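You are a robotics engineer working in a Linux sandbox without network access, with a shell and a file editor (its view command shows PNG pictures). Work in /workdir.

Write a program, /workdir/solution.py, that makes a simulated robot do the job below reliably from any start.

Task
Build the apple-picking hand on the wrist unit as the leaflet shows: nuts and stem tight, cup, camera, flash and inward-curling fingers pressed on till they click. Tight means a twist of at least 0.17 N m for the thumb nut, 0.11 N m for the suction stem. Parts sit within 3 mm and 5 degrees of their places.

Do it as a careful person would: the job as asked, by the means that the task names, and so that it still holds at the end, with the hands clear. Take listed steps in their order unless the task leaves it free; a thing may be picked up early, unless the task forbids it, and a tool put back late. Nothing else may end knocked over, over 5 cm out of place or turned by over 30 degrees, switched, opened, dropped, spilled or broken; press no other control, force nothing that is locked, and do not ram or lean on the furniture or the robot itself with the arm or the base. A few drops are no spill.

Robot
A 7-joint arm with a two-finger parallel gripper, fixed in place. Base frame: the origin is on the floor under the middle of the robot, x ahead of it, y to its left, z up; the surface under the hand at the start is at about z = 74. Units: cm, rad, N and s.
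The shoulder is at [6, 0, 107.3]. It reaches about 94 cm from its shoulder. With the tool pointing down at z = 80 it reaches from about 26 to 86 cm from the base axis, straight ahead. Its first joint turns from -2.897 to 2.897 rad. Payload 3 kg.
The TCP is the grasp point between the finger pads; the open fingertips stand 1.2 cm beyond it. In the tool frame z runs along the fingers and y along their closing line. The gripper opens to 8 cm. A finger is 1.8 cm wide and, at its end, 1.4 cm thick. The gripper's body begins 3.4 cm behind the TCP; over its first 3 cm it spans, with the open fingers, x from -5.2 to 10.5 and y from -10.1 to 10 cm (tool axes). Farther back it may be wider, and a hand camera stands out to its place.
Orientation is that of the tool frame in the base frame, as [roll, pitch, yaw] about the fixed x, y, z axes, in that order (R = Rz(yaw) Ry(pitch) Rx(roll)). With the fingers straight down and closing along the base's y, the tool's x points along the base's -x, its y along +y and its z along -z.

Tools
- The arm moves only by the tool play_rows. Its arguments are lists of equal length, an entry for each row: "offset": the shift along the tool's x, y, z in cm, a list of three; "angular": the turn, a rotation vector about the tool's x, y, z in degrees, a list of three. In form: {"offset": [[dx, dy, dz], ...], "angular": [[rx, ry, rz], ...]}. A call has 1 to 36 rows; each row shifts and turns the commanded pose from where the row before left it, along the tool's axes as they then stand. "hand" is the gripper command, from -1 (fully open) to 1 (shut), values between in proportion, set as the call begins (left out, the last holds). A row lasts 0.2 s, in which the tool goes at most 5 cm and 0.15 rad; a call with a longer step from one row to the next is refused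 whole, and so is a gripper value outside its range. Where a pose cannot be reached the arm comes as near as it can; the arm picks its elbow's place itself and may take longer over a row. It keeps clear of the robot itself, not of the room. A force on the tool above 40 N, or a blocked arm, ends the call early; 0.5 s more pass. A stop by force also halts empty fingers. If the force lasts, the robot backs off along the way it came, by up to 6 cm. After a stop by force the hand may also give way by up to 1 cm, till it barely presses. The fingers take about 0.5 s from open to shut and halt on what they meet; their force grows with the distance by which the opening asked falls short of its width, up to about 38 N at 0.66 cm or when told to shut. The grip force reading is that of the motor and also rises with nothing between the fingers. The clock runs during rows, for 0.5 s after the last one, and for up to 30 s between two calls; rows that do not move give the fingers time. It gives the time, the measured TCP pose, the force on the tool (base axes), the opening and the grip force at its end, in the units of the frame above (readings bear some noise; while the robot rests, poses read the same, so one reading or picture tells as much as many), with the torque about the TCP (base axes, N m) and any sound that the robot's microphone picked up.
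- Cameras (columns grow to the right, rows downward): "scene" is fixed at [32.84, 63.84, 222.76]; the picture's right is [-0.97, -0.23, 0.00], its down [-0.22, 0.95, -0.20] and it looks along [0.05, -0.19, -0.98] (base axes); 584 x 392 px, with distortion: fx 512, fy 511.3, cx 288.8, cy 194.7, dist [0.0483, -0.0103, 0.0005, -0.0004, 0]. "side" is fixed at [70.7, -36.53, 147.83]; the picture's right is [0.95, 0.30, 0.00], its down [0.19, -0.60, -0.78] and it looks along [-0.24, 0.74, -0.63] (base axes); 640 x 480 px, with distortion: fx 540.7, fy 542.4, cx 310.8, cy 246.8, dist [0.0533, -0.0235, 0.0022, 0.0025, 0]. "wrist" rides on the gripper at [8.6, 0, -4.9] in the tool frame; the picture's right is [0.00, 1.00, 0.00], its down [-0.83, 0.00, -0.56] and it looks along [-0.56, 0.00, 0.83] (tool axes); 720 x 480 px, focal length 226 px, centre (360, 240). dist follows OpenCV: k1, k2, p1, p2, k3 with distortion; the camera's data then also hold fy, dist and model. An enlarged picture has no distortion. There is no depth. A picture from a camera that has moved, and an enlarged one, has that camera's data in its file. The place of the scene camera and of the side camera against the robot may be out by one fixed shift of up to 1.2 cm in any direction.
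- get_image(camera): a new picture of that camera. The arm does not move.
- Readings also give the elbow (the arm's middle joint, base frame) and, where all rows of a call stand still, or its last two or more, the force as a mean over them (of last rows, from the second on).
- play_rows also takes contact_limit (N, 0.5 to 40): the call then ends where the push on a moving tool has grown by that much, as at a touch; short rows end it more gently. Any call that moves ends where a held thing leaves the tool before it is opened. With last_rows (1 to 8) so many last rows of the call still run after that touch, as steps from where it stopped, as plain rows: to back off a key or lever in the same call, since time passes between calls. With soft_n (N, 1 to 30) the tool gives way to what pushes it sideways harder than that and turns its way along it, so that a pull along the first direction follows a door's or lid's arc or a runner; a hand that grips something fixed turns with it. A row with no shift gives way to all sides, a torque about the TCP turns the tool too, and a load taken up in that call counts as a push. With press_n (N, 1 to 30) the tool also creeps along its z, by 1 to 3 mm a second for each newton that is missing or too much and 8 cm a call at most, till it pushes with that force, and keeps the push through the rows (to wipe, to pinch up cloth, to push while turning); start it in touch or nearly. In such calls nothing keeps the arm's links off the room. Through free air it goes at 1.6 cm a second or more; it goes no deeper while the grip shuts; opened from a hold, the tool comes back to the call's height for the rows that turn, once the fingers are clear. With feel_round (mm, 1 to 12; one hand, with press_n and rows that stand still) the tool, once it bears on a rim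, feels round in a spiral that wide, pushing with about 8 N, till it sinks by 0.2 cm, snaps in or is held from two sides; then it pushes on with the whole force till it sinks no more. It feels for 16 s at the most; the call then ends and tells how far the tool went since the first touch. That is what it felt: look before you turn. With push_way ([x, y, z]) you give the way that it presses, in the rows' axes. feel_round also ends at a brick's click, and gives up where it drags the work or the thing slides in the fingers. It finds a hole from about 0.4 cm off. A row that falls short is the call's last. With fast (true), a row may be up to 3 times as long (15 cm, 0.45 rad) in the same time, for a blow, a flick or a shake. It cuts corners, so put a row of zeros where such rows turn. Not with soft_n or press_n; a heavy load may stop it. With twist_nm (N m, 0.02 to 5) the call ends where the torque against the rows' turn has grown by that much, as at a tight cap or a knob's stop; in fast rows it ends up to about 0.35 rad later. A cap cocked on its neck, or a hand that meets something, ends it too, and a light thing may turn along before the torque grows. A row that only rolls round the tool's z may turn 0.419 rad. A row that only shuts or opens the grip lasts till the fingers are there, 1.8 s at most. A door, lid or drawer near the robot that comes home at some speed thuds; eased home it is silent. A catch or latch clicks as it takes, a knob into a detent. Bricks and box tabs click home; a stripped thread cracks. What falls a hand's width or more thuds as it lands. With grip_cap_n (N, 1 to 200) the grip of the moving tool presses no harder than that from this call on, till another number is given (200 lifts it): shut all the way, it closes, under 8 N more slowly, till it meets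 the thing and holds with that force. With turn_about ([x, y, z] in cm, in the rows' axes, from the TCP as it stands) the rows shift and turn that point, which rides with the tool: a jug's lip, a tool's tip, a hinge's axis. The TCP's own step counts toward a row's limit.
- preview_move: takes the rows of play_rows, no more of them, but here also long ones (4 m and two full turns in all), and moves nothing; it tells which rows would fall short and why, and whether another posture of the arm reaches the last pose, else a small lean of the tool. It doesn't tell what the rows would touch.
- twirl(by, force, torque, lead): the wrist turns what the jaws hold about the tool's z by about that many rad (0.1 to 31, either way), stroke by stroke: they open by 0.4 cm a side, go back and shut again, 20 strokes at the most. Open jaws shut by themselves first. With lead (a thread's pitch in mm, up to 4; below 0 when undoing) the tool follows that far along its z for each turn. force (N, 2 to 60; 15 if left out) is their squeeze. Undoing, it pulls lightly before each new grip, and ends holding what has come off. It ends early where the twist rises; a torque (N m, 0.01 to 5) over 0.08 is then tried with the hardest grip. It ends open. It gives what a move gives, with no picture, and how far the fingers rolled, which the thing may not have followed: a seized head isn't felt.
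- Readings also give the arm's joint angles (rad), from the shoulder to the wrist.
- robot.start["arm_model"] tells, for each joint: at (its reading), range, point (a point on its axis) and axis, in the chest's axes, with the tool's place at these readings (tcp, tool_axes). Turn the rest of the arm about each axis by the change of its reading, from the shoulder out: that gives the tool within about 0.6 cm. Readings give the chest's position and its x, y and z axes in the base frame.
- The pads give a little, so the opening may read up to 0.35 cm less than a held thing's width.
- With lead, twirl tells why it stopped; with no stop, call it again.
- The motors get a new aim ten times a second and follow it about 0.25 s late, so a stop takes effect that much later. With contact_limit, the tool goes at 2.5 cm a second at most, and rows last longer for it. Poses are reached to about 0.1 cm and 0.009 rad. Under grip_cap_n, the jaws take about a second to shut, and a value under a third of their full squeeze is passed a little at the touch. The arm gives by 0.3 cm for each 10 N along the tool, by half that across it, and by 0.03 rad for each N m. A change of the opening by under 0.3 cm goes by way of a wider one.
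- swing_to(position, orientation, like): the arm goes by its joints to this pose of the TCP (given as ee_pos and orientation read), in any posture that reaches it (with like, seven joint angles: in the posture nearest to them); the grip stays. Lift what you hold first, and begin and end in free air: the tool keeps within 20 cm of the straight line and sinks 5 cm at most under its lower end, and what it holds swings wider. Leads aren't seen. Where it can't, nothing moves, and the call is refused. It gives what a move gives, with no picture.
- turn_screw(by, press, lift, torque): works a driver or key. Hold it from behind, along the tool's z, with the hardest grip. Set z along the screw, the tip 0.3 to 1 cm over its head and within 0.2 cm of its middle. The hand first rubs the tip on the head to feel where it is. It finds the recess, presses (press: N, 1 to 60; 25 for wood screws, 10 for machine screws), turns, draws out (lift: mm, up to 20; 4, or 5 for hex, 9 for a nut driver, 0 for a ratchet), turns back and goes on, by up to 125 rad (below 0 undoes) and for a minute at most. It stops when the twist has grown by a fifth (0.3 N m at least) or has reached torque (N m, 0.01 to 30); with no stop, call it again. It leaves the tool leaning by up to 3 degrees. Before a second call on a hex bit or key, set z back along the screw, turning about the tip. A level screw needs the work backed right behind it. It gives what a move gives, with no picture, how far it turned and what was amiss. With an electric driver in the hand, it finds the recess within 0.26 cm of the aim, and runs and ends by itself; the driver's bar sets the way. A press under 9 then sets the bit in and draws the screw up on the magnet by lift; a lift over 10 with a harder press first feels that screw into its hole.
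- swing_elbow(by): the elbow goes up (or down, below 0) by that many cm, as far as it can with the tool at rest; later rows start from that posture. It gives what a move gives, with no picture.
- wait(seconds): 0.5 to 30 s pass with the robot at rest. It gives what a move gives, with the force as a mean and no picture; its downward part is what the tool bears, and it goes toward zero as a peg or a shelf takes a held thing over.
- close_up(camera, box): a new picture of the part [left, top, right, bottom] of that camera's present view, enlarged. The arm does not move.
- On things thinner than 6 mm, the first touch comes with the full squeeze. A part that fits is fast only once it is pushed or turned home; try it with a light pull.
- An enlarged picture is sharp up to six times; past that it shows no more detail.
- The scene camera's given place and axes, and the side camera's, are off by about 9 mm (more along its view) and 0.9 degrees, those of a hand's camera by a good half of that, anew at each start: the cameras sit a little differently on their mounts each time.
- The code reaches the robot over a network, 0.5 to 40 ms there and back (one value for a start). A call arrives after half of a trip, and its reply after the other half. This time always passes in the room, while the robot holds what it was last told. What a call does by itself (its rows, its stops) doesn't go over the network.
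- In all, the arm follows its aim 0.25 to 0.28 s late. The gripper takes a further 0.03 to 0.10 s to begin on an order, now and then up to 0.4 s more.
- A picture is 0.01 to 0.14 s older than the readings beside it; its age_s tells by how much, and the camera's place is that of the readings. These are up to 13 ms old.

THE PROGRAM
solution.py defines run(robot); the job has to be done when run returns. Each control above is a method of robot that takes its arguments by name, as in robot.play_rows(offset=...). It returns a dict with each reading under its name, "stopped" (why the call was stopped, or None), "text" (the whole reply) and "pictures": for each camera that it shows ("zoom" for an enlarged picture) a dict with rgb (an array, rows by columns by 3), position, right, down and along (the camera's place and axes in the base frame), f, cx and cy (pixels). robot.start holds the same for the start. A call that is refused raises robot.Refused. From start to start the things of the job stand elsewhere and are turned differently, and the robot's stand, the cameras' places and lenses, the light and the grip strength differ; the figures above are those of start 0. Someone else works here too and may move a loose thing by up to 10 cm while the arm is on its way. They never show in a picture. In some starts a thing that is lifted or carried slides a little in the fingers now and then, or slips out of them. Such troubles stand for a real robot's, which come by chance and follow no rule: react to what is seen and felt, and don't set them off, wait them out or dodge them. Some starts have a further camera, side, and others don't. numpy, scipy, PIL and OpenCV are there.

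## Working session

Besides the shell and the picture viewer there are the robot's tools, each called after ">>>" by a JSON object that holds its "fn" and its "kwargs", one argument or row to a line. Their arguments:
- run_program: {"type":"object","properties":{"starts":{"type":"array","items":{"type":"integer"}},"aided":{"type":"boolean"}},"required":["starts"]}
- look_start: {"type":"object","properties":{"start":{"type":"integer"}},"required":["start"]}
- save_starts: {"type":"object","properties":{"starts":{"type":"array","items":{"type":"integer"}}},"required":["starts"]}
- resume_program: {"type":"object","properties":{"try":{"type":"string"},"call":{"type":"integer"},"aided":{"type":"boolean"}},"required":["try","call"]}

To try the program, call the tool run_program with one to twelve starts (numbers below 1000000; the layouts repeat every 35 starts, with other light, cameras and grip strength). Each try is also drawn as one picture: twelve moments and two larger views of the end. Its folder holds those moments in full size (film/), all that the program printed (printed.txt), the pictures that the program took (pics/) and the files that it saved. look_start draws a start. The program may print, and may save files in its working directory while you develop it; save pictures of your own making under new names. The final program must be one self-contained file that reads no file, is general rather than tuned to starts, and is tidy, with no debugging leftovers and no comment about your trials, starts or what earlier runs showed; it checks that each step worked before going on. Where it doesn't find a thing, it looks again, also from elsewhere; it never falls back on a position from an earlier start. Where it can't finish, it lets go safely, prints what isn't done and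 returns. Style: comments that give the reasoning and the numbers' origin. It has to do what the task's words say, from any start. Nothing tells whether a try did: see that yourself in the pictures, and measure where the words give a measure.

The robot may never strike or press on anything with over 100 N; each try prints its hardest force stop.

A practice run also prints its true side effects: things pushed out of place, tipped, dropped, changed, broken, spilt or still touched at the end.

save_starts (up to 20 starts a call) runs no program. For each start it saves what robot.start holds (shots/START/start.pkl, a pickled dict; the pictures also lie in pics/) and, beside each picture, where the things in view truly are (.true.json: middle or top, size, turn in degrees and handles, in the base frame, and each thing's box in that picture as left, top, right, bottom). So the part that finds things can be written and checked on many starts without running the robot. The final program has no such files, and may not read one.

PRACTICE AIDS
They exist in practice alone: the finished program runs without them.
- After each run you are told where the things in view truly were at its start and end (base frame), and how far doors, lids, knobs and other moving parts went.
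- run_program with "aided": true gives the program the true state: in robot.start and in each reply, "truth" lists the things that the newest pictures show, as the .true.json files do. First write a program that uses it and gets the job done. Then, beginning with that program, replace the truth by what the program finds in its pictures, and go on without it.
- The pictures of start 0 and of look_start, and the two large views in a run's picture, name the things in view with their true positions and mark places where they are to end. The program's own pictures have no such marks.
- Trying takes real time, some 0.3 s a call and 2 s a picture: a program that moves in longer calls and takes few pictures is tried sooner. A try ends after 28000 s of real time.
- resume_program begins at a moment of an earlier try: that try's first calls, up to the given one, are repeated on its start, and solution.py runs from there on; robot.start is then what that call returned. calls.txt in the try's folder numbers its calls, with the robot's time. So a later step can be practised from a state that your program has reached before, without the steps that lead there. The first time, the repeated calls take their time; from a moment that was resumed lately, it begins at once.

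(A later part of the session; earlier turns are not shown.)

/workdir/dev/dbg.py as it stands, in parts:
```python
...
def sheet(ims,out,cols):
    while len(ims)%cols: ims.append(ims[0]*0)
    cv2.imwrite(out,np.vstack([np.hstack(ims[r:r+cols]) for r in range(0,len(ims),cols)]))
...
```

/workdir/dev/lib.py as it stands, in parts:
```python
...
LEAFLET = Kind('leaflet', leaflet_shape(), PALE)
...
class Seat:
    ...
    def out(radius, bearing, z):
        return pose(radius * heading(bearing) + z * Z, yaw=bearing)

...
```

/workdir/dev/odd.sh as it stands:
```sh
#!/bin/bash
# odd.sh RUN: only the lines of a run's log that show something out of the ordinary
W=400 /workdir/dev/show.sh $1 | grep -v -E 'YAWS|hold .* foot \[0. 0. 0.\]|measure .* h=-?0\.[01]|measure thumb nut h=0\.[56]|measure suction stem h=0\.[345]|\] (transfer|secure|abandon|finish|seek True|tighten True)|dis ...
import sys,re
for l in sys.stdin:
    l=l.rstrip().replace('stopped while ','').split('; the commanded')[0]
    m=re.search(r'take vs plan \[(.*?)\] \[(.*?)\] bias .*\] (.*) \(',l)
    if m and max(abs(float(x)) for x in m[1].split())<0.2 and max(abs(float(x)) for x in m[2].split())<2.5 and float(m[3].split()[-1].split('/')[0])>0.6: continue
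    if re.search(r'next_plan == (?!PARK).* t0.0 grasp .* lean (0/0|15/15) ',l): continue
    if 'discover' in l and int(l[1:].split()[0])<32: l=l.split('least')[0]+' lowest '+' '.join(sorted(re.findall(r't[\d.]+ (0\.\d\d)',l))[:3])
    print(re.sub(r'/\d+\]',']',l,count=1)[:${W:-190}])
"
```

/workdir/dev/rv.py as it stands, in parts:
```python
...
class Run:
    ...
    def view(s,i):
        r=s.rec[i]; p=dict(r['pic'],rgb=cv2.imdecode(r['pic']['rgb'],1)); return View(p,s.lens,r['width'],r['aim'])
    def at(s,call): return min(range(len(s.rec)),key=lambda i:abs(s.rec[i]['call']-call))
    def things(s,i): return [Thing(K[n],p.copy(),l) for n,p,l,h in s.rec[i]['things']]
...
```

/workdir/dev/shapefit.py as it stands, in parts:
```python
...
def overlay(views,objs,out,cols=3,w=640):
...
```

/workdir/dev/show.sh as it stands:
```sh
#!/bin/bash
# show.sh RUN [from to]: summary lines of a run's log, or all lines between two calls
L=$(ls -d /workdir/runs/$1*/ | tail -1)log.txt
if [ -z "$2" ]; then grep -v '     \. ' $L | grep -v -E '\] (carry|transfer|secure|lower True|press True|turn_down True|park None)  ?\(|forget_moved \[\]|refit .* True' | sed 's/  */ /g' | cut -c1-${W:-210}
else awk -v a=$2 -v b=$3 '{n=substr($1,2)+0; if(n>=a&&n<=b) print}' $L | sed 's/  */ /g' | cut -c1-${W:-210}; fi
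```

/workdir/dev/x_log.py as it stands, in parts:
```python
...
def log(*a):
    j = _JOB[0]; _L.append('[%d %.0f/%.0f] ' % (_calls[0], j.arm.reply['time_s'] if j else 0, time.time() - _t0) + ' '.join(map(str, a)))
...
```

```bash
cd /workdir && cat > dev/t_tw3.py <<'E'
import re,glob,sys,numpy as np
np.set_printoptions(precision=2,suppress=True,linewidth=250)
for f in sorted(glob.glob(f'/workdir/runs/{sys.argv[1]}*/log.txt')):
    seq=[];kind=None; out=[]; on=False
    for l in open(f):
        m=re.search(r'measure (thumb nut|suction stem)',l)
        if m: kind=m[1]
        if 'grip=200' in l and 'offs=5' in l: seq=[]; on=True; c=l.split()[0]; continue
        m=re.search(r'\. (play|wait).* Tz (\S+) w (\S+)',l)
        if m and on: seq.append((m[1],float(m[2]),float(m[3])))
        m=re.search(r'\] tighten (\S+)',l)
        if m and on:
            on=False; d=np.array([t for k,t,w in seq if k=='play']); s=np.array([t for k,t,w in seq if k=='wait'])
            w=np.convolve(d,np.ones(4)/4,'full')
            st=s.reshape(-1,4).mean(1) if len(s) and len(s)%4==0 else np.zeros(1)
            out.append('%s%s n%d st%.2f dy%.2f'%(kind[0],m[1][0],len(d),st.max(),w.max()))
            if len(sys.argv)>2: print(c,kind,m[1],'\n dyn',(d*100).round().astype(int),'\n w',(np.array([w for k,t,w in seq if k=='play'])*100).round().astype(int),'\n static',(st*100).round().astype(int))
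    if out: print(f.split('/')[-2][:13].ljust(13),' | '.join(out))
E
python3 dev/t_tw3.py 02[23]; python3 dev/t_tw3.py 023_start45 v | head -20;  dev/odd.sh 023_start45 | head -30
```

```text
022_start13   tT n19 st0.13 dy0.31 | tT n13 st0.17 dy0.31 | tT n9 st0.06 dy0.31 | sT n4 st0.18 dy0.16
022_start14   tT n9 st0.09 dy0.32 | tT n15 st0.09 dy0.32 | tT n11 st0.11 dy0.32 | sT n11 st0.17 dy0.16
022_start15   tT n14 st0.12 dy0.36 | tT n12 st0.25 dy0.31 | tT n14 st0.12 dy0.32 | sT n11 st0.21 dy0.16
022_start16   tT n32 st0.18 dy0.31 | tT n18 st0.11 dy0.33 | tT n10 st0.09 dy0.33 | sT n6 st0.12 dy0.21
022_start3    tT n17 st0.11 dy0.32 | tT n22 st0.20 dy0.32 | tT n20 st0.10 dy0.33 | sT n6 st0.17 dy0.15
023_start35   tT n10 st0.11 dy0.31 | tT n12 st0.13 dy0.34 | tT n11 st0.15 dy0.33 | sT n12 st0.17 dy0.17
023_start36   tT n16 st0.12 dy0.31 | tT n13 st0.10 dy0.34 | tT n11 st0.12 dy0.37 | sT n5 st0.18 dy0.18
023_start37   tT n12 st0.10 dy0.32 | tT n14 st0.10 dy0.34 | tT n11 st0.13 dy0.34 | sT n2 st0.16 dy0.09
023_start41   tT n12 st0.09 dy0.33 | tT n10 st0.10 dy0.31 | tT n13 st0.16 dy0.31 | sT n3 st0.19 dy0.13
023_start45   tF n46 st0.13 dy0.28 | tF n72 st0.19 dy0.23 | tF n89 st0.19 dy0.23 | tF n46 st0.16 dy0.24 | tF n87 st0.16 dy0.24 | tF n84 st0.17 dy0.26 | tF n47 st0.13 dy0.25 | tF n89 st0.17 dy0.22 | tF n87 st0.17 dy0.23 | sT n25 st0.15 dy0.14
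023_start46   tT n13 st0.15 dy0.33 | tT n13 st0.13 dy0.32 | tT n11 st0.13 dy0.32 | sT n2 st0.20 dy0.10
[299 thumb nut False 
 dyn [ 1  5  4  6  9 19 13 26 17 27 27 31 26 21 12 15 14  3  7 -5  2 24 25 28 20 13 10  9  2  1 -9 -2 24 18 22 13 15  9  9  6  5 -1 -2 24 19  8] 
 w [235 235 235 235 235 235 235 235 235 235 235 234 238 242 243 244 244 242 241 240 235 235 233 239 238 242 243 243 242 243 236 232 232 235 242 241 244 245 244 245 242 235 236 236 236 240] 
 static [ 8 10 12 13 10 12  9 10 11 10  6 10 10]
[412 thumb nut False 
 dyn [ 14  12  13   6   5   2   0  15  25  15  20  13  18  11  11   5  -1 -11  23  30  17   6  14  15  17   4   2  -2  -7  24  27  13  18  19  18  13   3  -2   0  12  21  19  21  21  14  15  11   9   4  -8  19  24  17  17  11   9  12   8   6   2  -7  22
  31  23  15  19  10   9   4   3  -3   6] 
 w [240 242 242 241 240 239 235 235 235 236 240 242 242 242 243 242 237 236 234 234 236 241 244 246 246 244 242 238 234 234 234 239 241 244 244 244 238 238 235 235 235 238 238 244 242 242 242 240 239 235 231 232 238 242 243 243 243 243 240 235 233 233
 236 242 238 239 242 242 241 240 236 234] 
 static [15 14  2 15 12 14 19 14  7 15 10 18 12]
[551 thumb nut False 
 dyn [ 17   7   0  -2  -5 -13  17  18  17  20  21  16   8   9  -2  -7   0  21  27  22  18  15  12   8   6   3  -3  12  24  16  14  21  10  13  10   2   5  -6  23  27  20  16  15  13  15   7   0  -2  16  29  21  16  22  19   7   9  10   1  -9  15  23  25
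  23  12   4  14   8   1  -7   5  24  25  16  20  12   4   9  13   2  -1  14  30  26  18  17  12  14   8   8] 
 w [243 243 242 240 237 235 235 238 239 244 245 243 243 241 239 238 235 235 236 236 242 243 243 243 242 241 236 234 236 238 241 243 244 244 241 239 238 231 231 238 238 242 243 245 245 243 239 238 234 234 239 238 240 243 243 243 242 236 234 237 231 238
 243 242 244 244 241 241 237 233 233 236 238 243 244 240 242 241 241 235 233 234 237 240 240 244 244 242 242] 
 static [ 8  4 16 14 12 15  8 10 11 10 11 14 10 13  7 10 15 19  6 16 12]
[785 thumb nut False 
 dyn [ 3 11 10 14 12 23 21 26 26 20 21 11 16  9 14  4 -9  6 22 37 22 16 21 17 11  2  2  3 -6 11 29 24 19 22 15 17  8  5  0 -5 18 24 19 17 14  9] 
 w [236 236 236 236 236 236 236 236 236 242 242 241 242 241 242 242 237 234 234 234 237 239 241 243 244 243 241 241 238 235 235 237 242 244 245 246 245 243 240 236 234 236 237 240 244 242] 
 static [ 4  7 16  8  8  9  8  7 13 11 16 13  9 14]
[27 34] discover  lowest 0.72 0.74 0.77
[27 34] survey unit [ 63. -10.05 74.04] -89.99 mount [-0.19 -0.16 -0.66] [-2.29 -3.92 -7.88] missing [] (27s)
[62 107] next_plan == PARK knuckle block from [-9.56 13.7 0. ] y41.2 t0.0 grasp [0. 0. 1.9] lean 0/0 cost 2.7+0.0+0.0 open 5.2 laden 1 to [-49. -4.99 0. ] y75.0 t0.0 (1s)
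[72 122] take vs plan [ 0.1 0.01 -0.21] [ 0. 0. -0.08] bias [-0.16 -0. 0.02] [-0. -1.26 0. ] 0.80/1.0 0.82/1.0 (0s)
[76 131] hold knuckle block foot [-0.09 0. 0.07] turn [0. 0.13 0. ] 0.82/1.0 0.85/1.0
[118 189] measure knuckle block h=0.25 [-0.01 3.76 6.05] y90.9 t0.0 d=[-0.04 0.01 0.25] 0.43/0.9 0.52/0.9 0.47/1.0 0.30/0.8 0.36/1.0 0.36/1.0 0.44/0.9 0.49/0.9 0.48/1.0 (0s)
[128 198] take vs plan [ 0.21 -0.02 -0.02] [ 0. -0. -1.74] bias [-0.05 0. 0.14] [ 0. -5.45 -0. ] 0.41/0.4 0.39/0.4 0.39/0.3 (0s)
[132 202] carry TROUBLE the knuckle block is not seen in the fingers
[145 228] discover least 0.58 block [-49.12 -5.72 0. ] y89.3 t0.0 0.72 (1s)
[397 565] tighten False (0s)
[399 569] turn_down False (0s)
[536 698] tighten False (0s)
[538 702] turn_down False (0s)
[724 874] tighten False (0s)
[726 878] turn_down False (0s)
[887 1083] tighten False (0s)
[889 1087] turn_down False (0s)
[1066 1251] tighten False (0s)
[1068 1255] turn_down False (0s)
[1237 1407] tighten False (0s)
[1239 1416] turn_down False (0s)
[1386 1611] tighten False (0s)
[1388 1615] turn_down False (0s)
[1566 1780] tighten False (0s)
[1568 1784] turn_down False (1s)
[1745 1949] tighten False (0s)
[1747 1954] turn_down False (0s)
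[1953 2220] measure curved finger h=0.21 [-0.08 4.69 8.2 ] y92.8 t0.0 d=[0.17 0.03 0. ] 0.72/0.8 0.70/0.8 0.41/0.9 (0s)
[1953 2220] next_plan == PARK curved finger from [34.13 17.89 0. ] y-22.6 t0.0 grasp [ 0.91 -0.85 5.85] lean 45/45 cost 2.4+5.5+3.3 open 2.6 laden 1 to [ 24.99 -13.01 0. ] y30.0 t0.0 (1s)
[1963 2235] take vs plan [ 0.23 0.01 -0.15] [ 0.64 -0.07 0.64] bias [-0.17 0. 0.05] [0. 0.4 0. ] 0.74/0.8 0.81/0.8 (0s)
```

```bash
cd /workdir && W=200 dev/show.sh 023_start45 100 136 | cut -c1-190; ls runs/023_start45/pics | sed -n '1,200p' | grep -E '^(11|12|13)[0-9]_' | grep png; cat dev/rv.py
```

```text
[100 161/178] . play offs=1 cont=5 -> [-0.02 4.69 11.3 ] y-89.2 t0.2 F [ 0.5 -0.5 0. ] Tz 0.02 w 1.91 q7 -0.22 q3 -0.07 
[101 162/178] . play offs=1 cont=5 -> [-0.19 4.21 11.05] y-89.2 t0.2 F [-1.1 -0.8 -0.2] Tz 0.03 w 1.91 q7 -0.22 q3 -0.07 
[102 162/179] . play offs=1 cont=5 -> [-0.11 4.33 10.7 ] y-89.2 t0.3 F [0.4 0.1 0.1] Tz 0.00 w 1.91 q7 -0.21 q3 -0.08 
[103 163/180] . play offs=15 cont=4 -> [-0.22 4.39 10.12] y-89.2 t0.3 F [ 0. 0.1 -0.4] Tz 0.00 w 1.91 q7 -0.21 q3 -0.08 STOP stopped in row 7: contact 
[104 165/181] . play offs=1 -> [-0.22 4.39 10.12] y-89.2 t0.3 F [-0.6 0.2 -0.7] Tz 0.05 w 1.91 q7 -0.21 q3 -0.08 
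[105 166/182] . play offs=11 cont=8 -> [-0.25 4.44 10.02] y-89.2 t0.3 F [-0.2 0.3 -0.9] Tz -0.04 w 1.91 q7 -0.21 q3 -0.08 STOP stopped in row 5: contact 
[106 167/183] . play offs=1 -> [-0.19 4.36 10.1 ] y-89.2 t0.3 F [ 0.1 0. -0.1] Tz 0.01 w 1.91 q7 -0.21 q3 -0.08 
[107 168/186] . play offs=11 cont=14 -> [-0.14 4.57 9.3 ] y-89.4 t0.6 F [0.2 0.2 1.3] Tz -0.01 w 1.92 q7 -0.21 q3 -0.08 STOP stopped in row 11: contact 
[108 171/186] . play offs=1 -> [-0.14 4.58 9.3 ] y-89.4 t0.6 F [ 0.8 -0.3 0.6] Tz -0.04 w 1.92 q7 -0.21 q3 -0.08 
[109 172/191] . play offs=10 pres=8 feel=3 -> [-0.11 4.93 8.62] y-90.0 t1.9 F [ 1.14 -0.86 6.33] Tz 0.00 w 1.96 q7 -0.19 q3 -0.08 STOP stopped in row 10: it sank and bears again, or is held 
[109 176/191] lower True (0s)
[110 176/192] . play offs=1 -> [-0.11 4.95 8.82] y-90.0 t1.9 F [ 0.6 -0.8 -0.6] Tz 0.04 w 1.96 q7 -0.19 q3 -0.08 
[111 177/193] . play offs=4 hand=0.12 -> [-0.1 4.94 8.83] y-90.0 t1.9 F [ 0.09 -0.12 -0.58] Tz 0.00 w 3.53 q7 -0.19 q3 -0.08 
[112 178/193] . play offs=1 cont=5 -> [-0.36 4.89 12.73] y-90.0 t1.9 F [-0.1 0.5 -0.6] Tz -0.01 w 3.53 q7 -0.18 q3 -0.09 
[112 180/193] transfer (0s)
[114 180/195] . play offs=1 -> [-0.2 4.96 13.48] y-90.0 t1.9 F [0.2 0.4 0.1] Tz 0.01 w 3.53 q7 -0.18 q3 -0.09 
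[115 181/196] . play offs=16 -> [-0.11 4.92 13.57] y24.7 t0.1 F [0.6 0.2 0.1] Tz 0.01 w 3.53 q7 -2.03 q3 0.27 
[117 185/198] . play offs=16 -> [-0.09 4.94 13.52] y-89.9 t0.1 F [-0.8 -0.7 -0.3] Tz 0.03 w 3.53 q7 -0.20 q3 -0.07 
[118 189/200] measure knuckle block h=0.25 [-0.01 3.76 6.05] y90.9 t0.0 d=[-0.04 0.01 0.25] 0.43/0.9 0.52/0.9 0.47/1.0 0.30/0.8 0.36/1.0 0.36/1.0 0.44/0.9 0.49/0.9 0.48/1.0 (0s)
[118 189/200] secure TROUBLE the knuckle block is not home
[118 189/200] next_plan == knuckle block from [-0.01 3.76 6.05] y90.9 t0.0 grasp [0.8 0. 2.7] lean 0/0 cost 0.8+0.1+0.1 open 3.5 laden 1 to [0. 3.8 5.8] y90.0 t0.0 (0s)
[119 189/200] . play offs=2 hand=0.12 -> [-0.07 4.5 13.39] y-89.3 t0.1 F [-0.4 -0.6 0.4] Tz -0.02 w 3.53 q7 -0.21 q3 -0.07 
[120 190/201] forget_moved [] 0.85/0.3 0.48/0.9 (0s)
[121 190/201] . play offs=1 cont=5 -> [-0.08 4.5 12.62] y-89.3 t0.0 F [-0.4 -0.3 0.3] Tz -0.02 w 3.53 q7 -0.21 q3 -0.07 
[122 191/202] refit knuckle block True [-0.29 0.01 0. ] 1.0 0.46/0.8
[123 191/203] . play offs=1 cont=5 -> [-0.07 4.54 11.54] y-89.8 t0.1 F [ 0. 0.2 -0.3] Tz 0.01 w 3.53 q7 -0.20 q3 -0.07 
[124 192/203] . play offs=1 cont=5 -> [-0.05 4.5 10.14] y-90.3 t0.1 F [ 1.2 0. -0.3] Tz 0.02 w 3.53 q7 -0.19 q3 -0.07 
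[125 193/204] . play offs=1 cont=5 -> [0.01 4.36 8.74] y-90.3 t0.0 F [-0.7 -0.8 0.5] Tz 0.00 w 3.53 q7 -0.20 q3 -0.07 
[126 194/205] . play offs=4 grip=200 hand=1.0 -> [-0.01 4.36 8.73] y-90.3 t0.1 F [ 0.04 0.1 -0.03] Tz -0.03 w 1.95 q7 -0.20 q3 -0.07 
[128 196/209] . play offs=1 cont=5 -> [ 0.16 4.26 12.75] y-90.3 t0.1 F [-0.4 -0.5 -0.8] Tz 0.00 w 1.95 q7 -0.19 q3 -0.07 
[128 198/209] take vs plan [ 0.21 -0.02 -0.02] [ 0. -0. -1.74] bias [-0.05 0. 0.14] [ 0. -5.45 -0. ] 0.41/0.4 0.39/0.4 0.39/0.3 (0s)
[129 198/210] . play offs=1 -> [ 0.25 4.33 15.16] y-90.3 t0.1 F [ 0.1 -0.2 -0.5] Tz 0.00 w 1.95 q7 -0.19 q3 -0.08 
[130 199/211] . play offs=2 -> [ 0.13 4.84 15.15] y-91.8 t0.1 F [-0.1 0.2 -0.3] Tz 0.00 w 1.95 q7 -0.16 q3 -0.08 
[131 200/213] . play offs=1 cont=5 -> [ 0.14 4.8 11.45] y-91.8 t0.1 F [-0.7 0. 0. ] Tz 0.02 w 1.95 q7 -0.17 q3 -0.08 
[132 202/214] hold knuckle block foot [0. 0. 0.] turn [0. 0. 0.] 0.34/1.0 0.34/1.0
[132 202/214] carry TROUBLE the knuckle block is not seen in the fingers
[132 202/214] transfer TROUBLE the knuckle block is not seen in the fingers
[133 202/215] . play offs=2 -> [ 0.07 4.7 15.27] y-91.9 t0.1 F [-0.5 -0.2 -1.5] Tz -0.04 w 1.95 q7 -0.16 q3 -0.08 
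[134 203/218] . play offs=13 -> [-48.96 -4.94 15.14] y-91.7 t0.1 F [-0.1 -0.4 -0.9] Tz 0.02 w 1.95 q7 0.72 q3 0.11 
[135 206/225] . play offs=36 cont=3 -> [-48.89 -4.89 4.26] y-91.7 t0.1 F [-0.3 -0.3 -0.2] Tz 0.02 w 1.95 q7 0.73 q3 0.09 
[136 214/227] . play offs=12 cont=3 -> [-49.12 -4.94 2.94] y-91.7 t0.1 F [ 0. 0.1 -0.2] Tz -0.02 w 1.95 q7 0.73 q3 0.08 STOP stopped in row 8: contact 
113_zoom.png
119_zoom.png
135_zoom.png
138_zoom.png
"""Replays a dev run's pictures: load(run) -> (data, lens, list of (record, View maker))"""
from dbg import *
K={k.name:k for k in PARTS+(UNIT,LEAFLET,PEG_BOARD)}
class Run:
    def __init__(s,run):
        s.d=pickle.load(open(sorted(glob.glob(f'/workdir/runs/{run}*/dev.pkl'))[-1],'rb')); s.rec=s.d['views']
        s.lens=Lens(s.d['mount'].copy(),list(s.d['offsets']))
    def view(s,i):
        r=s.rec[i]; p=dict(r['pic'],rgb=cv2.imdecode(r['pic']['rgb'],1)); return View(p,s.lens,r['width'],r['aim'])
    def at(s,call): return min(range(len(s.rec)),key=lambda i:abs(s.rec[i]['call']-call))
    def things(s,i): return [Thing(K[n],p.copy(),l) for n,p,l,h in s.rec[i]['things']]
    def surveyed(s): return [Thing(K[n],p.copy(),l) for n,p,l in s.d['ck'][0]['things']]
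```

```bash
cd /workdir && W=200 dev/show.sh 023_start45 76 100 | cut -c1-190; cat dev/dbg.py; cat dev/src/c_vision.py
```

```text
[76 131/155] hold knuckle block foot [-0.09 0. 0.07] turn [0. 0.13 0. ] 0.82/1.0 0.85/1.0
[76 131/155] carry (0s)
[77 131/155] . play offs=1 cont=5 -> [-49.22 -4.84 3.32] y-15.1 t0.1 F [ 0.3 -0.3 -0.7] Tz -0.04 w 3.54 q7 -0.46 q3 0.27 
[78 131/156] . play offs=1 cont=5 -> [-49.16 -5.19 2.72] y-15.1 t0.4 F [ 0.1 -0.3 -0.3] Tz 0.00 w 3.54 q7 -0.46 q3 0.27 
[79 132/157] . play offs=1 cont=5 -> [-49.13 -5.04 2.33] y-15.1 t0.4 F [-0.2 0.7 0.2] Tz -0.01 w 3.54 q7 -0.46 q3 0.27 
[80 133/159] . play offs=10 cont=2.5 -> [-49.22 -5.01 1.72] y-15.1 t0.3 F [-0.4 0.2 -0.3] Tz -0.01 w 3.54 q7 -0.46 q3 0.26 STOP stopped in row 10: contact 
[81 135/159] . play offs=1 -> [-49.22 -5.01 1.72] y-15.1 t0.3 F [-0.1 0.1 0.1] Tz 0.00 w 3.54 q7 -0.46 q3 0.26 
[82 136/160] . play offs=4 hand=-0.29 -> [-49.22 -5.01 1.72] y-15.1 t0.3 F [-0.06 0.04 -0.14] Tz -0.04 w 5.18 q7 -0.46 q3 0.26 
[83 138/161] . play offs=1 cont=5 -> [-49.51 -5.05 5.91] y-15.1 t0.3 F [ 0.1 -0.7 1.5] Tz 0.01 w 5.18 q7 -0.47 q3 0.29 
[84 140/162] refit knuckle block True [-0.04 0.13 0. ] 0.5 0.81/1.0
[84 140/162] park None (0s)
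[84 140/162] transfer (0s)
[84 140/162] next_plan == knuckle block from [-49.13 -5.03 0. ] y74.5 t0.0 grasp [0.8 0. 2.7] lean 0/0 cost 0.8+0.2+0.1 open 3.5 laden 1 to [0. 3.8 5.8] y90.0 t0.0 (0s)
[85 140/162] . play offs=4 -> [-49.3 -5.06 13.45] y-15.1 t0.3 F [-0.3 0.4 -0.2] Tz -0.02 w 5.18 q7 -0.50 q3 0.34 
[86 141/163] . play offs=13 hand=0.12 -> [-48.64 -4.26 13.42] y-105.4 t0.1 F [-0.4 0. -0.2] Tz 0.00 w 3.57 q7 0.92 q3 0.05 
[87 144/164] refit knuckle block True [-0.05 0.12 0. ] 0.6 0.65/1.0 0.44/1.0 0.68/1.0
[87 144/164] forget_moved [] (0s)
[88 144/166] . play offs=2 cont=5 -> [-48.94 -4.33 6.69] y-105.3 t0.0 F [ 0.1 -0.6 0.4] Tz 0.01 w 3.57 q7 0.93 q3 0.04 
[89 148/167] refit knuckle block True [ 0.11 -0.07 0. ] 0.1 0.70/1.0
[90 148/167] . play offs=1 cont=5 -> [-48.87 -4.17 5.27] y-105.3 t0.0 F [-0.1 0.5 -1.2] Tz 0.00 w 3.57 q7 0.93 q3 0.04 
[91 149/168] . play offs=1 cont=5 -> [-48.76 -4.12 4.01] y-104.8 t0.0 F [-0.6 1. 0.4] Tz -0.01 w 3.57 q7 0.92 q3 0.04 
[92 150/168] . play offs=1 cont=5 -> [-49.18 -4.19 2.81] y-104.8 t0.0 F [0.7 0.3 0.3] Tz -0.01 w 3.57 q7 0.93 q3 0.04 
[93 151/169] . play offs=4 grip=200 hand=1.0 -> [-49.18 -4.19 2.82] y-104.8 t0.0 F [-0.14 -0.1 0.26] Tz 0.02 w 1.92 q7 0.93 q3 0.04 
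[95 152/171] . play offs=1 cont=5 -> [-49.18 -4.33 6.92] y-104.8 t0.0 F [-0.3 0.9 0. ] Tz -0.02 w 1.91 q7 0.93 q3 0.04 
[95 155/171] take vs plan [-0.11 -0.05 0.12] [-0. -0. 0.78] bias [ 0.18 -0. -0.05] [-0. 2.15 -0. ] 0.80/1.0 0.79/1.0 (0s)
[96 155/172] . play offs=4 -> [-49.31 -4.42 15.26] y-104.8 t0.1 F [ 0.2 0.5 -0.5] Tz 0.00 w 1.91 q7 0.92 q3 0.05 
[97 156/175] . play offs=13 -> [ 0. 4.13 15.15] y-89.7 t0.2 F [-0.9 0.3 0.3] Tz -0.03 w 1.91 q7 -0.20 q3 -0.09 
[98 159/176] . play offs=1 cont=5 -> [-0.02 4.68 11.55] y-89.2 t0.2 F [ 0.2 -0.7 0.3] Tz 0.02 w 1.91 q7 -0.22 q3 -0.07 
[99 161/177] hold knuckle block foot [0. 0. 0.] turn [0. 0. 0.] 0.83/1.0
[99 161/177] carry (0s)
[100 161/178] . play offs=1 cont=5 -> [-0.02 4.69 11.3 ] y-89.2 t0.2 F [ 0.5 -0.5 0. ] Tz 0.02 w 1.91 q7 -0.22 q3 -0.07 
import sys, json, pickle, time, glob, os
sys.path.insert(0,'/workdir/dev')
from lib import *
np.set_printoptions(precision=2,suppress=True,linewidth=200)
def overlay(views,things,out,cols=3,w=640,classes=False,crop=None):
    ims=[]
    for v in views:
        im=np.clip(v.tone**2-10,0,255).astype(np.uint8)[...,::-1].copy()
        if classes: im=np.array([[200,200,200],[40,40,40],[0,0,255],[0,200,255],[150,200,0],[255,60,0],[0,110,60]],np.uint8)[v.classes]
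        for t in things:
            s=t.kind.shape; i=s.edges_from(apply(inv(t.pose),v.eye)); P=apply(t.pose,s.edge[i])
            if len(P)==0: continue
            P=P[v.shows(P,[o for o in things if o is not t])]
            for u in v.pixels(P[::max(1,int(25/v.scale(t.middle)))]): cv2.circle(im,(int(round(u[0]*16)),int(round(u[1]*16))),10,(255,0,255),-1,cv2.LINE_AA,4)
        if crop is not None:
            c=np.clip(v.pixels(crop[0]),crop[1],v.size-crop[1]).astype(int); im=im[c[1]-crop[1]:c[1]+crop[1],c[0]-crop[1]:c[0]+crop[1]]
        ims.append(cv2.resize(im,(w,w*im.shape[0]//im.shape[1]),interpolation=cv2.INTER_AREA))
    if out is None: return ims
    sheet(ims,out,cols)
def sheet(ims,out,cols):
    while len(ims)%cols: ims.append(ims[0]*0)
    cv2.imwrite(out,np.vstack([np.hstack(ims[r:r+cols]) for r in range(0,len(ims),cols)]))
def truth(i):
    d={}
    for f in glob.glob(f'/workdir/shots/{i}/pics/*.true.json'):
        t=json.load(open(f))
        for x in (t if isinstance(t,list) else t['things']):
            c=x.get('centre',x.get('middle',x.get('top')))
            d[(x['name'],tuple(c))]=x
    return list(d.values())
def yaw_of(T): return np.degrees(np.arctan2(T[1,0],T[0,0]))
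# ---------------------------------------------------------------- seeing

# The hand camera in the tool frame, as the robot's data give it.
CAMERA_ON_TOOL = pose((8.6, 0, -4.9), rot(-34.24 * DEG * Y) @ rot(90 * DEG * Z))

# How well a pixel's class (columns) agrees with a surface's colour (rows).  Shaded steel reads
# as dark, as does the shaded side of anything; red and brass blend where they meet.
GRASS = 6                                       # a class that no part's colour agrees with
AGREEMENT = np.array([[1.0, 0.6, 0.0, 0.0, 0.2, 0.0, 0.2],
                      [0.2, 1.0, 0.0, 0.0, 0.0, 0.1, 0.0],
                      [0.0, 0.2, 1.0, 0.2, 0.0, 0.0, 0.0],
                      [0.0, 0.2, 0.2, 1.0, 0.0, 0.0, 0.0],
                      [0.1, 0.3, 0.0, 0.0, 1.0, 0.0, 0.0],
                      [0.0, 0.2, 0.0, 0.0, 0.0, 1.0, 0.0],
                      [0.8, 0.8, 0.8, 0.8, 0.8, 0.8, 0.8]], np.float32)

# The ways in which a fit may move a thing, as (shift, turn) in the base frame.
SLIDE = np.eye(6)[[0, 1]]
LEVEL = np.eye(6)[[0, 1, 5]]
RAISED = np.eye(6)[[0, 1, 2, 5]]
FREE = np.eye(6)
BINS = 8                                        # edge directions told apart in a search
CELL = 4                                        # pixels to a cell of a view's depth map


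def classify(rgb):
    """Each pixel's colour class.  The greys (table, steel) give the cast and the brightness."""
    rgb = cv2.GaussianBlur(rgb, (0, 0), 0.7) + 4
    some = rgb[::6, ::6].reshape(-1, 3)
    grey = some[(some.min(1) > 0.68 * some.max(1)) & (some.max(1) > 50) & (some.max(1) < 250)]
    if len(grey) < 50:
        grey = np.full((1, 3), 150.0)
    cast = np.median(grey / grey.mean(1, keepdims=True), axis=0)
    hue, saturation, value = cv2.split(cv2.cvtColor((rgb / cast).astype(np.float32), cv2.COLOR_RGB2HSV))
    value = value / np.percentile(grey.mean(1), 70)
    classes = np.array([RED, WARM, GRASS, GREEN, BLUE, RED], np.uint8)[np.digitize(hue, (18, 62, 125, 190, 280))]
    plain = saturation < 0.24 + 0.035 / np.maximum(value, 0.05)
    return np.where(plain, np.where(value < 0.58, DARK, PALE), classes).astype(np.uint8)


@dataclass
class Lens:
    """What calibration has found out about the hand camera."""
    mount: np.ndarray = field(default_factory=pose)             # true pose against the given one
    offsets: list = field(default_factory=list)                 # the tool's readings against the camera's


class View:
    """A picture of the hand camera, and where it was taken from."""

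    def __init__(self, picture, lens, opening, aim):
        self.lens, self.aim = lens, aim
        axes = np.array([picture[k] for k in ('right', 'down', 'along')], float)
        self.given = pose(picture['position'], rot(rotvec(axes.T)))
        self.f = picture['f']
        self.centre = np.array([picture['cx'], picture['cy']]) - 0.5      # pixels count from their middles
        self.hand = Solids(jaw_corners(max(opening - 0.1, 0)) + hand_corners()[:1])
        rgb = np.asarray(picture['rgb'], np.float32)
        self.size = np.array(rgb.shape[1::-1])
        self.classes = classify(rgb)
        # The root evens out grain and contrast between bright and dark places.
        self.tone = cv2.GaussianBlur(np.sqrt(rgb + 10), (0, 0), 0.8)
        grain = np.percentile(norm(self.tone[2:] - self.tone[:-2])[::4, ::4], 25) / 2
        self.faint = max(0.17, 5 * grain)       # the slope of an edge that counts by half
        self._ridges = None
        self.refresh()

    def refresh(self):
        """Takes over the latest calibration."""
        given = shifted(self.given, np.mean(self.lens.offsets, axis=0))
        self.tool = given @ inv(CAMERA_ON_TOOL)
        self.pose = given @ self.lens.mount
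        self.eye = self.pose[:3, 3]

    def local(self, points):
        return (points - self.eye) @ self.pose[:3, :3]

    def pixels(self, points):
        q = self.local(points)
        return self.centre + self.f * q[..., :2] / np.maximum(q[..., 2:], 0.1)

    def rays(self, pixels):
        return unit(np.c_[(pixels - self.centre) / self.f, np.ones(len(pixels))]) @ self.pose[:3, :3].T

    def scale(self, point):
        """Pixels to a cm at that point."""
        return self.f / max(self.local(point)[2], 1.0)

    def frames(self, points, border=1):
        uv = self.pixels(points)
        return ((uv >= border) & (uv <= self.size - 1 - border)).all(-1)

    def shows(self, points, others=(), border=1):
        """Which points are in the picture, hidden neither by the hand nor by those things."""
        shown = self.frames(points, border)
        screens = [(self.hand, self.tool)] + [(thing.kind.shape, thing.pose) for thing in others]
        for solids, T in screens:
            to_eye = self.eye - points[shown]
            off_line = norm(np.cross(unit(to_eye), apply(T, solids.middle) - points[shown]))
            i = np.flatnonzero(shown)[off_line < solids.radius]
            if len(i):
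                shown[i] = ~solids.hides(apply(inv(T), points[i]), apply(inv(T), self.eye))
        return shown

    def across(self, points, along):
        """The direction in the picture that crosses edges which run that way."""
        return unit(self.pixels(points + 0.01 * along) - self.pixels(points))[:, ::-1] * (1, -1)

    def crossings(self, uv, normal, reach):
        """The four strongest edges within reach on each line: their offsets in pixels and their worth."""
        steps = np.arange(-reach - 2, reach + 3, dtype=float)
        line = uv[:, None] + steps[None, :, None] * normal[:, None]
        beside = 1.5 * (normal[:, ::-1] * (1, -1))[:, None]
        tone = sum(cv2.remap(self.tone, (line + k * beside).astype(np.float32), None, cv2.INTER_LINEAR,
                             borderMode=cv2.BORDER_REPLICATE) for k in (-1, 0, 1)) / 3
        slope = norm(tone[:, 2:] - tone[:, :-2]) / 2
        a, b, c = slope[:, :-2], slope[:, 1:-1], slope[:, 2:]
        peak = (b >= a) & (b > c) & (b > self.faint / 3)
        offset = steps[2:-2] + np.where(peak, (a - c) / 2 / np.minimum(a - 2 * b + c, -1e-9), 0)
        worth = peak * b ** 2 / (b ** 2 + self.faint ** 2) * (0.6 + 0.4 * b / (slope.max(1, keepdims=True) + 1e-6))
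        best = np.argsort(-worth, axis=1)[:, :4]
        return np.take_along_axis(offset, best, 1), np.take_along_axis(worth, best, 1)

    def ridges(self, slack):
        """For each edge direction, how strong an edge lies within about slack cm of each pixel."""
        slack = int(np.clip(round(slack * self.scale(self.aim)), 1, 20))
        if self._ridges is None or self._ridges[0] != slack:
            gx, gy = (cv2.Sobel(self.tone, cv2.CV_32F, *order) / 8 for order in ((1, 0), (0, 1)))
            xx, yy, xy = (gx * gx).sum(2), (gy * gy).sum(2), (gx * gy).sum(2)
            power, angle = np.hypot(xx - yy, 2 * xy), np.arctan2(2 * xy, xx - yy) / 2
            worth = 255 * power / (power + (1.5 * self.faint) ** 2)
            disc = cv2.getStructuringElement(cv2.MORPH_ELLIPSE, (2 * slack + 1,) * 2)
            self._ridges = slack, np.array([
                cv2.dilate((worth * np.cos(angle - k * np.pi / BINS) ** 8).astype(np.uint8), disc)
                for k in range(BINS)])
        return self._ridges[1]

    def forget(self):
        """Starts the map of how deep in the picture the known things are, with the hand alone."""
        self.refresh()
        self.depth = np.full(self.size[::-1] // CELL, np.inf, np.float32)
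        self.learn(self.hand, self.tool)

    def learn(self, solids, T):
        """Enters a known thing into that map."""
        rows, columns = self.depth.shape
        uv = self.pixels(apply(T, solids.corners)) / CELL
        (u0, v0), (u1, v1) = (np.clip(c, 0, (columns, rows)).astype(int) for c in (uv.min(0), uv.max(0) + 1))
        if u1 > u0 and v1 > v0:
            cells = np.mgrid[v0:v1, u0:u1].reshape(2, -1).T[:, ::-1]
            rays, eye = self.rays((cells + 0.5) * CELL - 0.5), apply(inv(T), self.eye)[None]
            far = np.concatenate([solids.cast(eye, some @ T[:3, :3]) * (some @ self.pose[:3, 2])
                                  for some in np.array_split(rays, len(rays) // 2000 + 1)])
            self.depth[v0:v1, u0:u1] = np.minimum(self.depth[v0:v1, u0:u1], far.reshape(v1 - v0, -1))

    def sample(self, spots, offsets):
        """For each spot and offset from it: row, column, and whether it is in the picture before all known things.

        Searches spend most of their time here, hence the short number types.
        """
        x, y, z = (np.add.outer(a, b, dtype=np.float32)
                   for a, b in zip(self.local(spots).T, (offsets @ self.pose[:3, :3]).T))
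        (cx, cy), (width, height) = (self.centre + 0.5).tolist(), self.size.tolist()
        scale = float(self.f) / np.maximum(z, 0.1)
        u, v = x * scale + cx, y * scale + cy
        inside = (u >= 0) & (u < width) & (v >= 0) & (v < height)
        u, v = (u * inside).astype(np.int32), (v * inside).astype(np.int32)
        return v, u, inside & (z < self.depth.take(v // CELL * (width // CELL) + u // CELL) + 0.5)


def edge_lines(thing, view, others, reach):
    """The thing's edge points that a view shows, and what the picture has across each of them."""
    shape, T = thing.kind.shape, thing.pose
    scale = view.scale(thing.middle)
    reach = int(np.clip(reach * scale, 3, 60))
    i = shape.edges_from(apply(inv(T), view.eye))
    i = i[::int(np.ceil(len(i) / 900)) or 1]
    i = i[view.shows(apply(T, shape.edge[i]), others, border=3)]
    if len(i) < 8:
        return None
    points = apply(T, shape.edge[i])
    normal = view.across(points, shape.along[i] @ T[:3, :3].T)
    return points, normal, reach, scale, *view.crossings(view.pixels(points), normal, reach)


def fit(thing, views, others=(), ways=LEVEL, reaches=(0.6, 0.3, 0.15), calibrate=False):
    """Moves a thing till its edges lie on those of the pictures, seeking them within each reach in turn.

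    With calibrate, the camera's mount is fitted along with it.
    """
    for reach in reaches:
        rates, offsets, worths, wide, fine = [], [], [], [], []
        for view in views:
            lines = edge_lines(thing, view, others, reach)
            if lines is None:
                continue
            points, normal, pixels, scale, offset, worth = lines
            q = view.local(points)
            # How far each point moves across its edge, in pixels, for a shift in the camera's axes.
            slant = (normal * q[:, :2]).sum(1) / q[:, 2]
            pull = np.c_[normal, -slant] * view.f / q[:, 2:]
            push = pull @ view.pose[:3, :3].T
            rate = np.c_[push, np.cross(points - thing.middle, push)] @ ways.T
            rates.append(np.c_[rate, -pull, -np.cross(q, pull)] if calibrate else rate)
            offsets.append(offset)
            worths.append(worth)
            wide.append(np.full(len(q), pixels / 2))
            fine.append(np.full(len(q), max(0.8, pixels / 6, 0.012 * scale)))   # models hold to 0.012 cm
        if not rates:
            return
        J, offset, worth, wide, fine = map(np.concatenate, (rates, offsets, worths, wide, fine))
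        # Damping keeps still what the pictures leave open; a turn is weighed by the thing's size.
        stiffness = norm(ways * np.repeat((1, thing.kind.shape.radius), 3))
        damping = np.diag(np.r_[stiffness, (1, 1, 1, 30, 30, 30)][:J.shape[1]] ** 2) * 5 / reach ** 2
        x = np.zeros(J.shape[1])
        for share in np.linspace(0, 1, 12):     # each point trusts near edges more and more
            sigma = wide ** (1 - share) * fine ** share
            weight = worth * np.exp(-((offset - (J @ x)[:, None]) / sigma[:, None]) ** 2 / 2)
            total = weight.sum(1)
            goal = (weight * offset).sum(1) / np.maximum(total, 1e-9)
            weighted = J.T * (total / (total + 0.2) / sigma ** 2)
            x = np.linalg.solve(weighted @ J + damping, weighted @ goal)
        move, middle = x[:len(ways)] @ ways, thing.middle
        thing.pose = pose(middle + move[:3], rot(move[3:])) @ pose(-middle) @ thing.pose
        if calibrate:
            views[0].lens.mount = views[0].lens.mount @ pose(x[-6:-3], rot(x[-3:]))
            for view in views:
                view.refresh()


def likeness(thing, views, others=()):
    """How well the pictures bear a thing out (0 to 1), and how many whole sights of it they hold."""
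    shape, T = thing.kind.shape, thing.pose
    edges = colours = sights = 0.0
    for view in views:
        if not view.frames(thing.corners[::3]).any():
            continue
        i = shape.faces_from(apply(inv(T), view.eye))
        points = apply(T, shape.face[i])
        shown = view.shows(points, others)
        lines = edge_lines(thing, view, others, 0.1) if shown.any() else None
        if lines is not None:
            *_, scale, offset, worth = lines
            u, v = np.round(view.pixels(points[shown])).astype(int).T
            hit = worth * np.exp(-(offset / max(1.3, 0.06 * scale)) ** 2 / 2)
            edges += shown.mean() * hit.max(1).mean()
            colours += shown.mean() * AGREEMENT[shape.colour[i[shown]], view.classes[v, u]].mean()
            sights += shown.mean()
    return (edges * colours / sights ** 2 if sights else 0.0), sights


def best_fit(kind, starts, views, others, ways, enough=1.0):
    """Fits a thing from each of those poses till one is good enough; gives the best likeness, sights and pose."""
    best = (-1.0, 0.0, None)
    for start in starts:
        trial = Thing(kind, start)
        fit(trial, views, others, ways, (0.5, 0.3, 0.15, 0.1))
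        best = max(best, (*likeness(trial, views, others), trial.pose), key=lambda entry: entry[0])
        if best[0] > enough:
            break
    return best


def matches(kind, turns, spots, views, slack):
    """Tries a kind of thing in each of those poses on each spot; gives the best for each spot.

    Edges count within slack cm.  Returns the scores and the poses.
    """
    shape = kind.shape
    scores, chosen = np.zeros(len(spots)), np.zeros(len(spots), int)
    tiles = np.unique(np.floor(spots[:, :2] / 10), axis=0, return_inverse=True)[1].ravel()
    for tile in np.unique(tiles):               # within a tile the same points show
        j = np.flatnonzero(tiles == tile)
        here, middle = spots[j], spots[j].mean(0)
        near = [(view, view.ridges(slack)) for view in views if view.frames(here).any()]
        for k, T in enumerate(turns):
            sums = np.zeros((4, len(j)))
            for view, ridges in near:
                e, f = shape.outlook(apply(inv(T), view.eye - middle))
                points, n = apply(T, np.r_[shape.edge[e], shape.face[f]]), len(e)
                normal = view.across(points[:n] + middle, shape.along[e] @ T[:3, :3].T)
                bins = np.round(np.arctan2(normal[:, 1], normal[:, 0]) * BINS / np.pi).astype(int) % BINS
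                v, u, shown = view.sample(here, points)
                edges = ridges[bins, v[:, :n], u[:, :n]] * shown[:, :n]
                colours = AGREEMENT[shape.colour[f], view.classes[v[:, n:], u[:, n:]]] * shown[:, n:]
                sums += edges.mean(1) / 255, shown[:, :n].mean(1), colours.mean(1), shown[:, n:].mean(1)
            score = sums[0] / (sums[1] + 0.2) * sums[2] / (sums[3] + 0.2)      # a glimpse proves little
            better = score > scores[j]
            scores[j[better]], chosen[j[better]] = score[better], k
    return scores, [shifted(turns[k], spot) for k, spot in zip(chosen, spots)]
```

```bash
cd /workdir/dev && export OMP_NUM_THREADS=1 OPENBLAS_NUM_THREADS=1 && cat > t_v.py <<'E'
"""t_v.py RUN CALL...: pictures of a dev run with the believed things drawn in"""
from rv import *
R=Run(sys.argv[1]); ims=[]
for c in map(int,sys.argv[2:]):
    i=R.at(c); v=R.view(i); ims+=overlay([v],[t for t in R.things(i) if t.kind is not LEAFLET],None,w=520)
sheet(ims,'/tmp/v.png',3)
E
python3 t_v.py 023_start45 94 99 113 116 122 132
```

```text
(no output)
```

View /tmp/v.png

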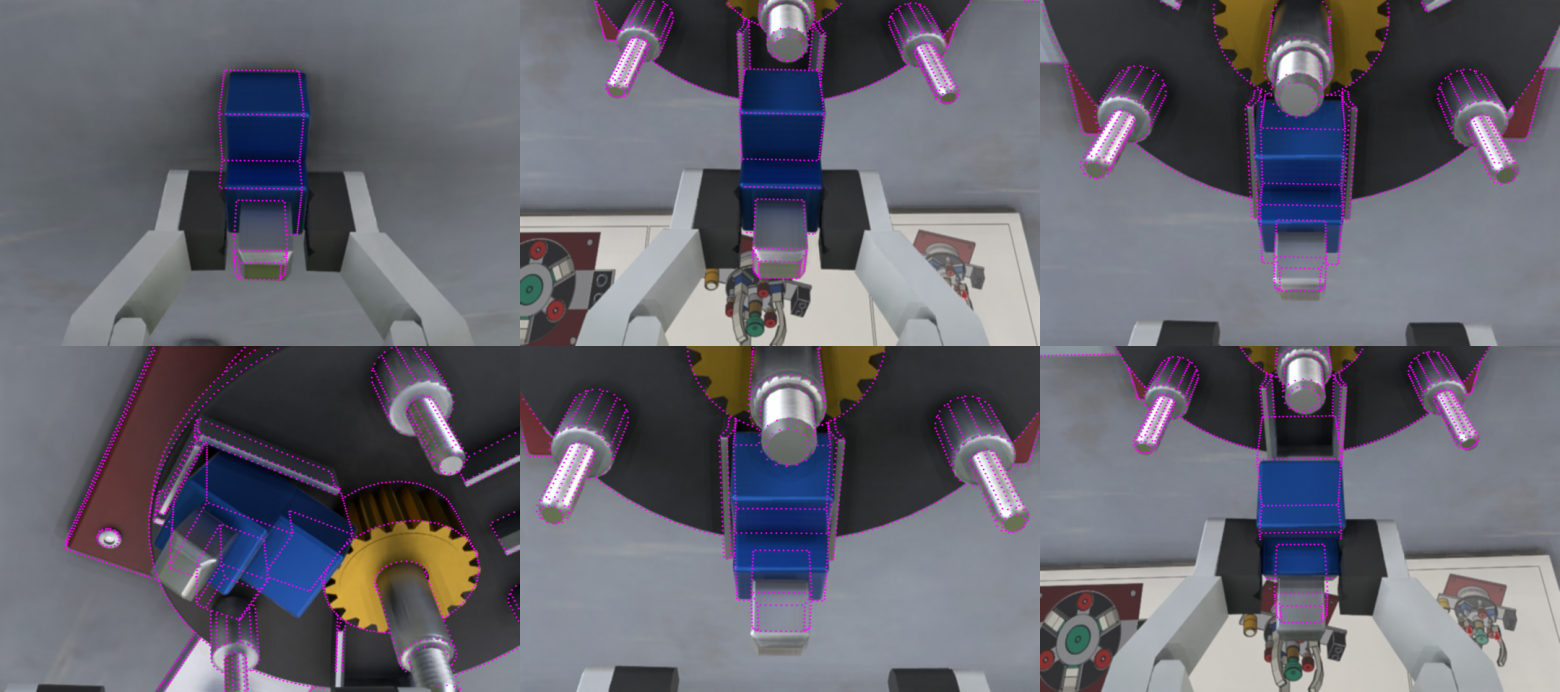

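```bash
cd /workdir && sed -n '95,110p' runs/023_start45/calls.txt | cut -c1-260; ls runs/023_start45
```

```text
95 154.6 s play_rows
96 156.0 s play_rows
97 159.1 s play_rows
98 161.0 s play_rows
99 161.0 s close_up
100 161.8 s play_rows
101 162.5 s play_rows
102 163.3 s play_rows
103 165.1 s play_rows
104 165.8 s play_rows
105 167.3 s play_rows
106 168.1 s play_rows
107 170.8 s play_rows
108 171.5 s play_rows
109 176.1 s play_rows
110 176.9 s play_rows
calls.txt
dev.pkl
film
film.png
log.txt
pics
printed.txt
solution.py
```

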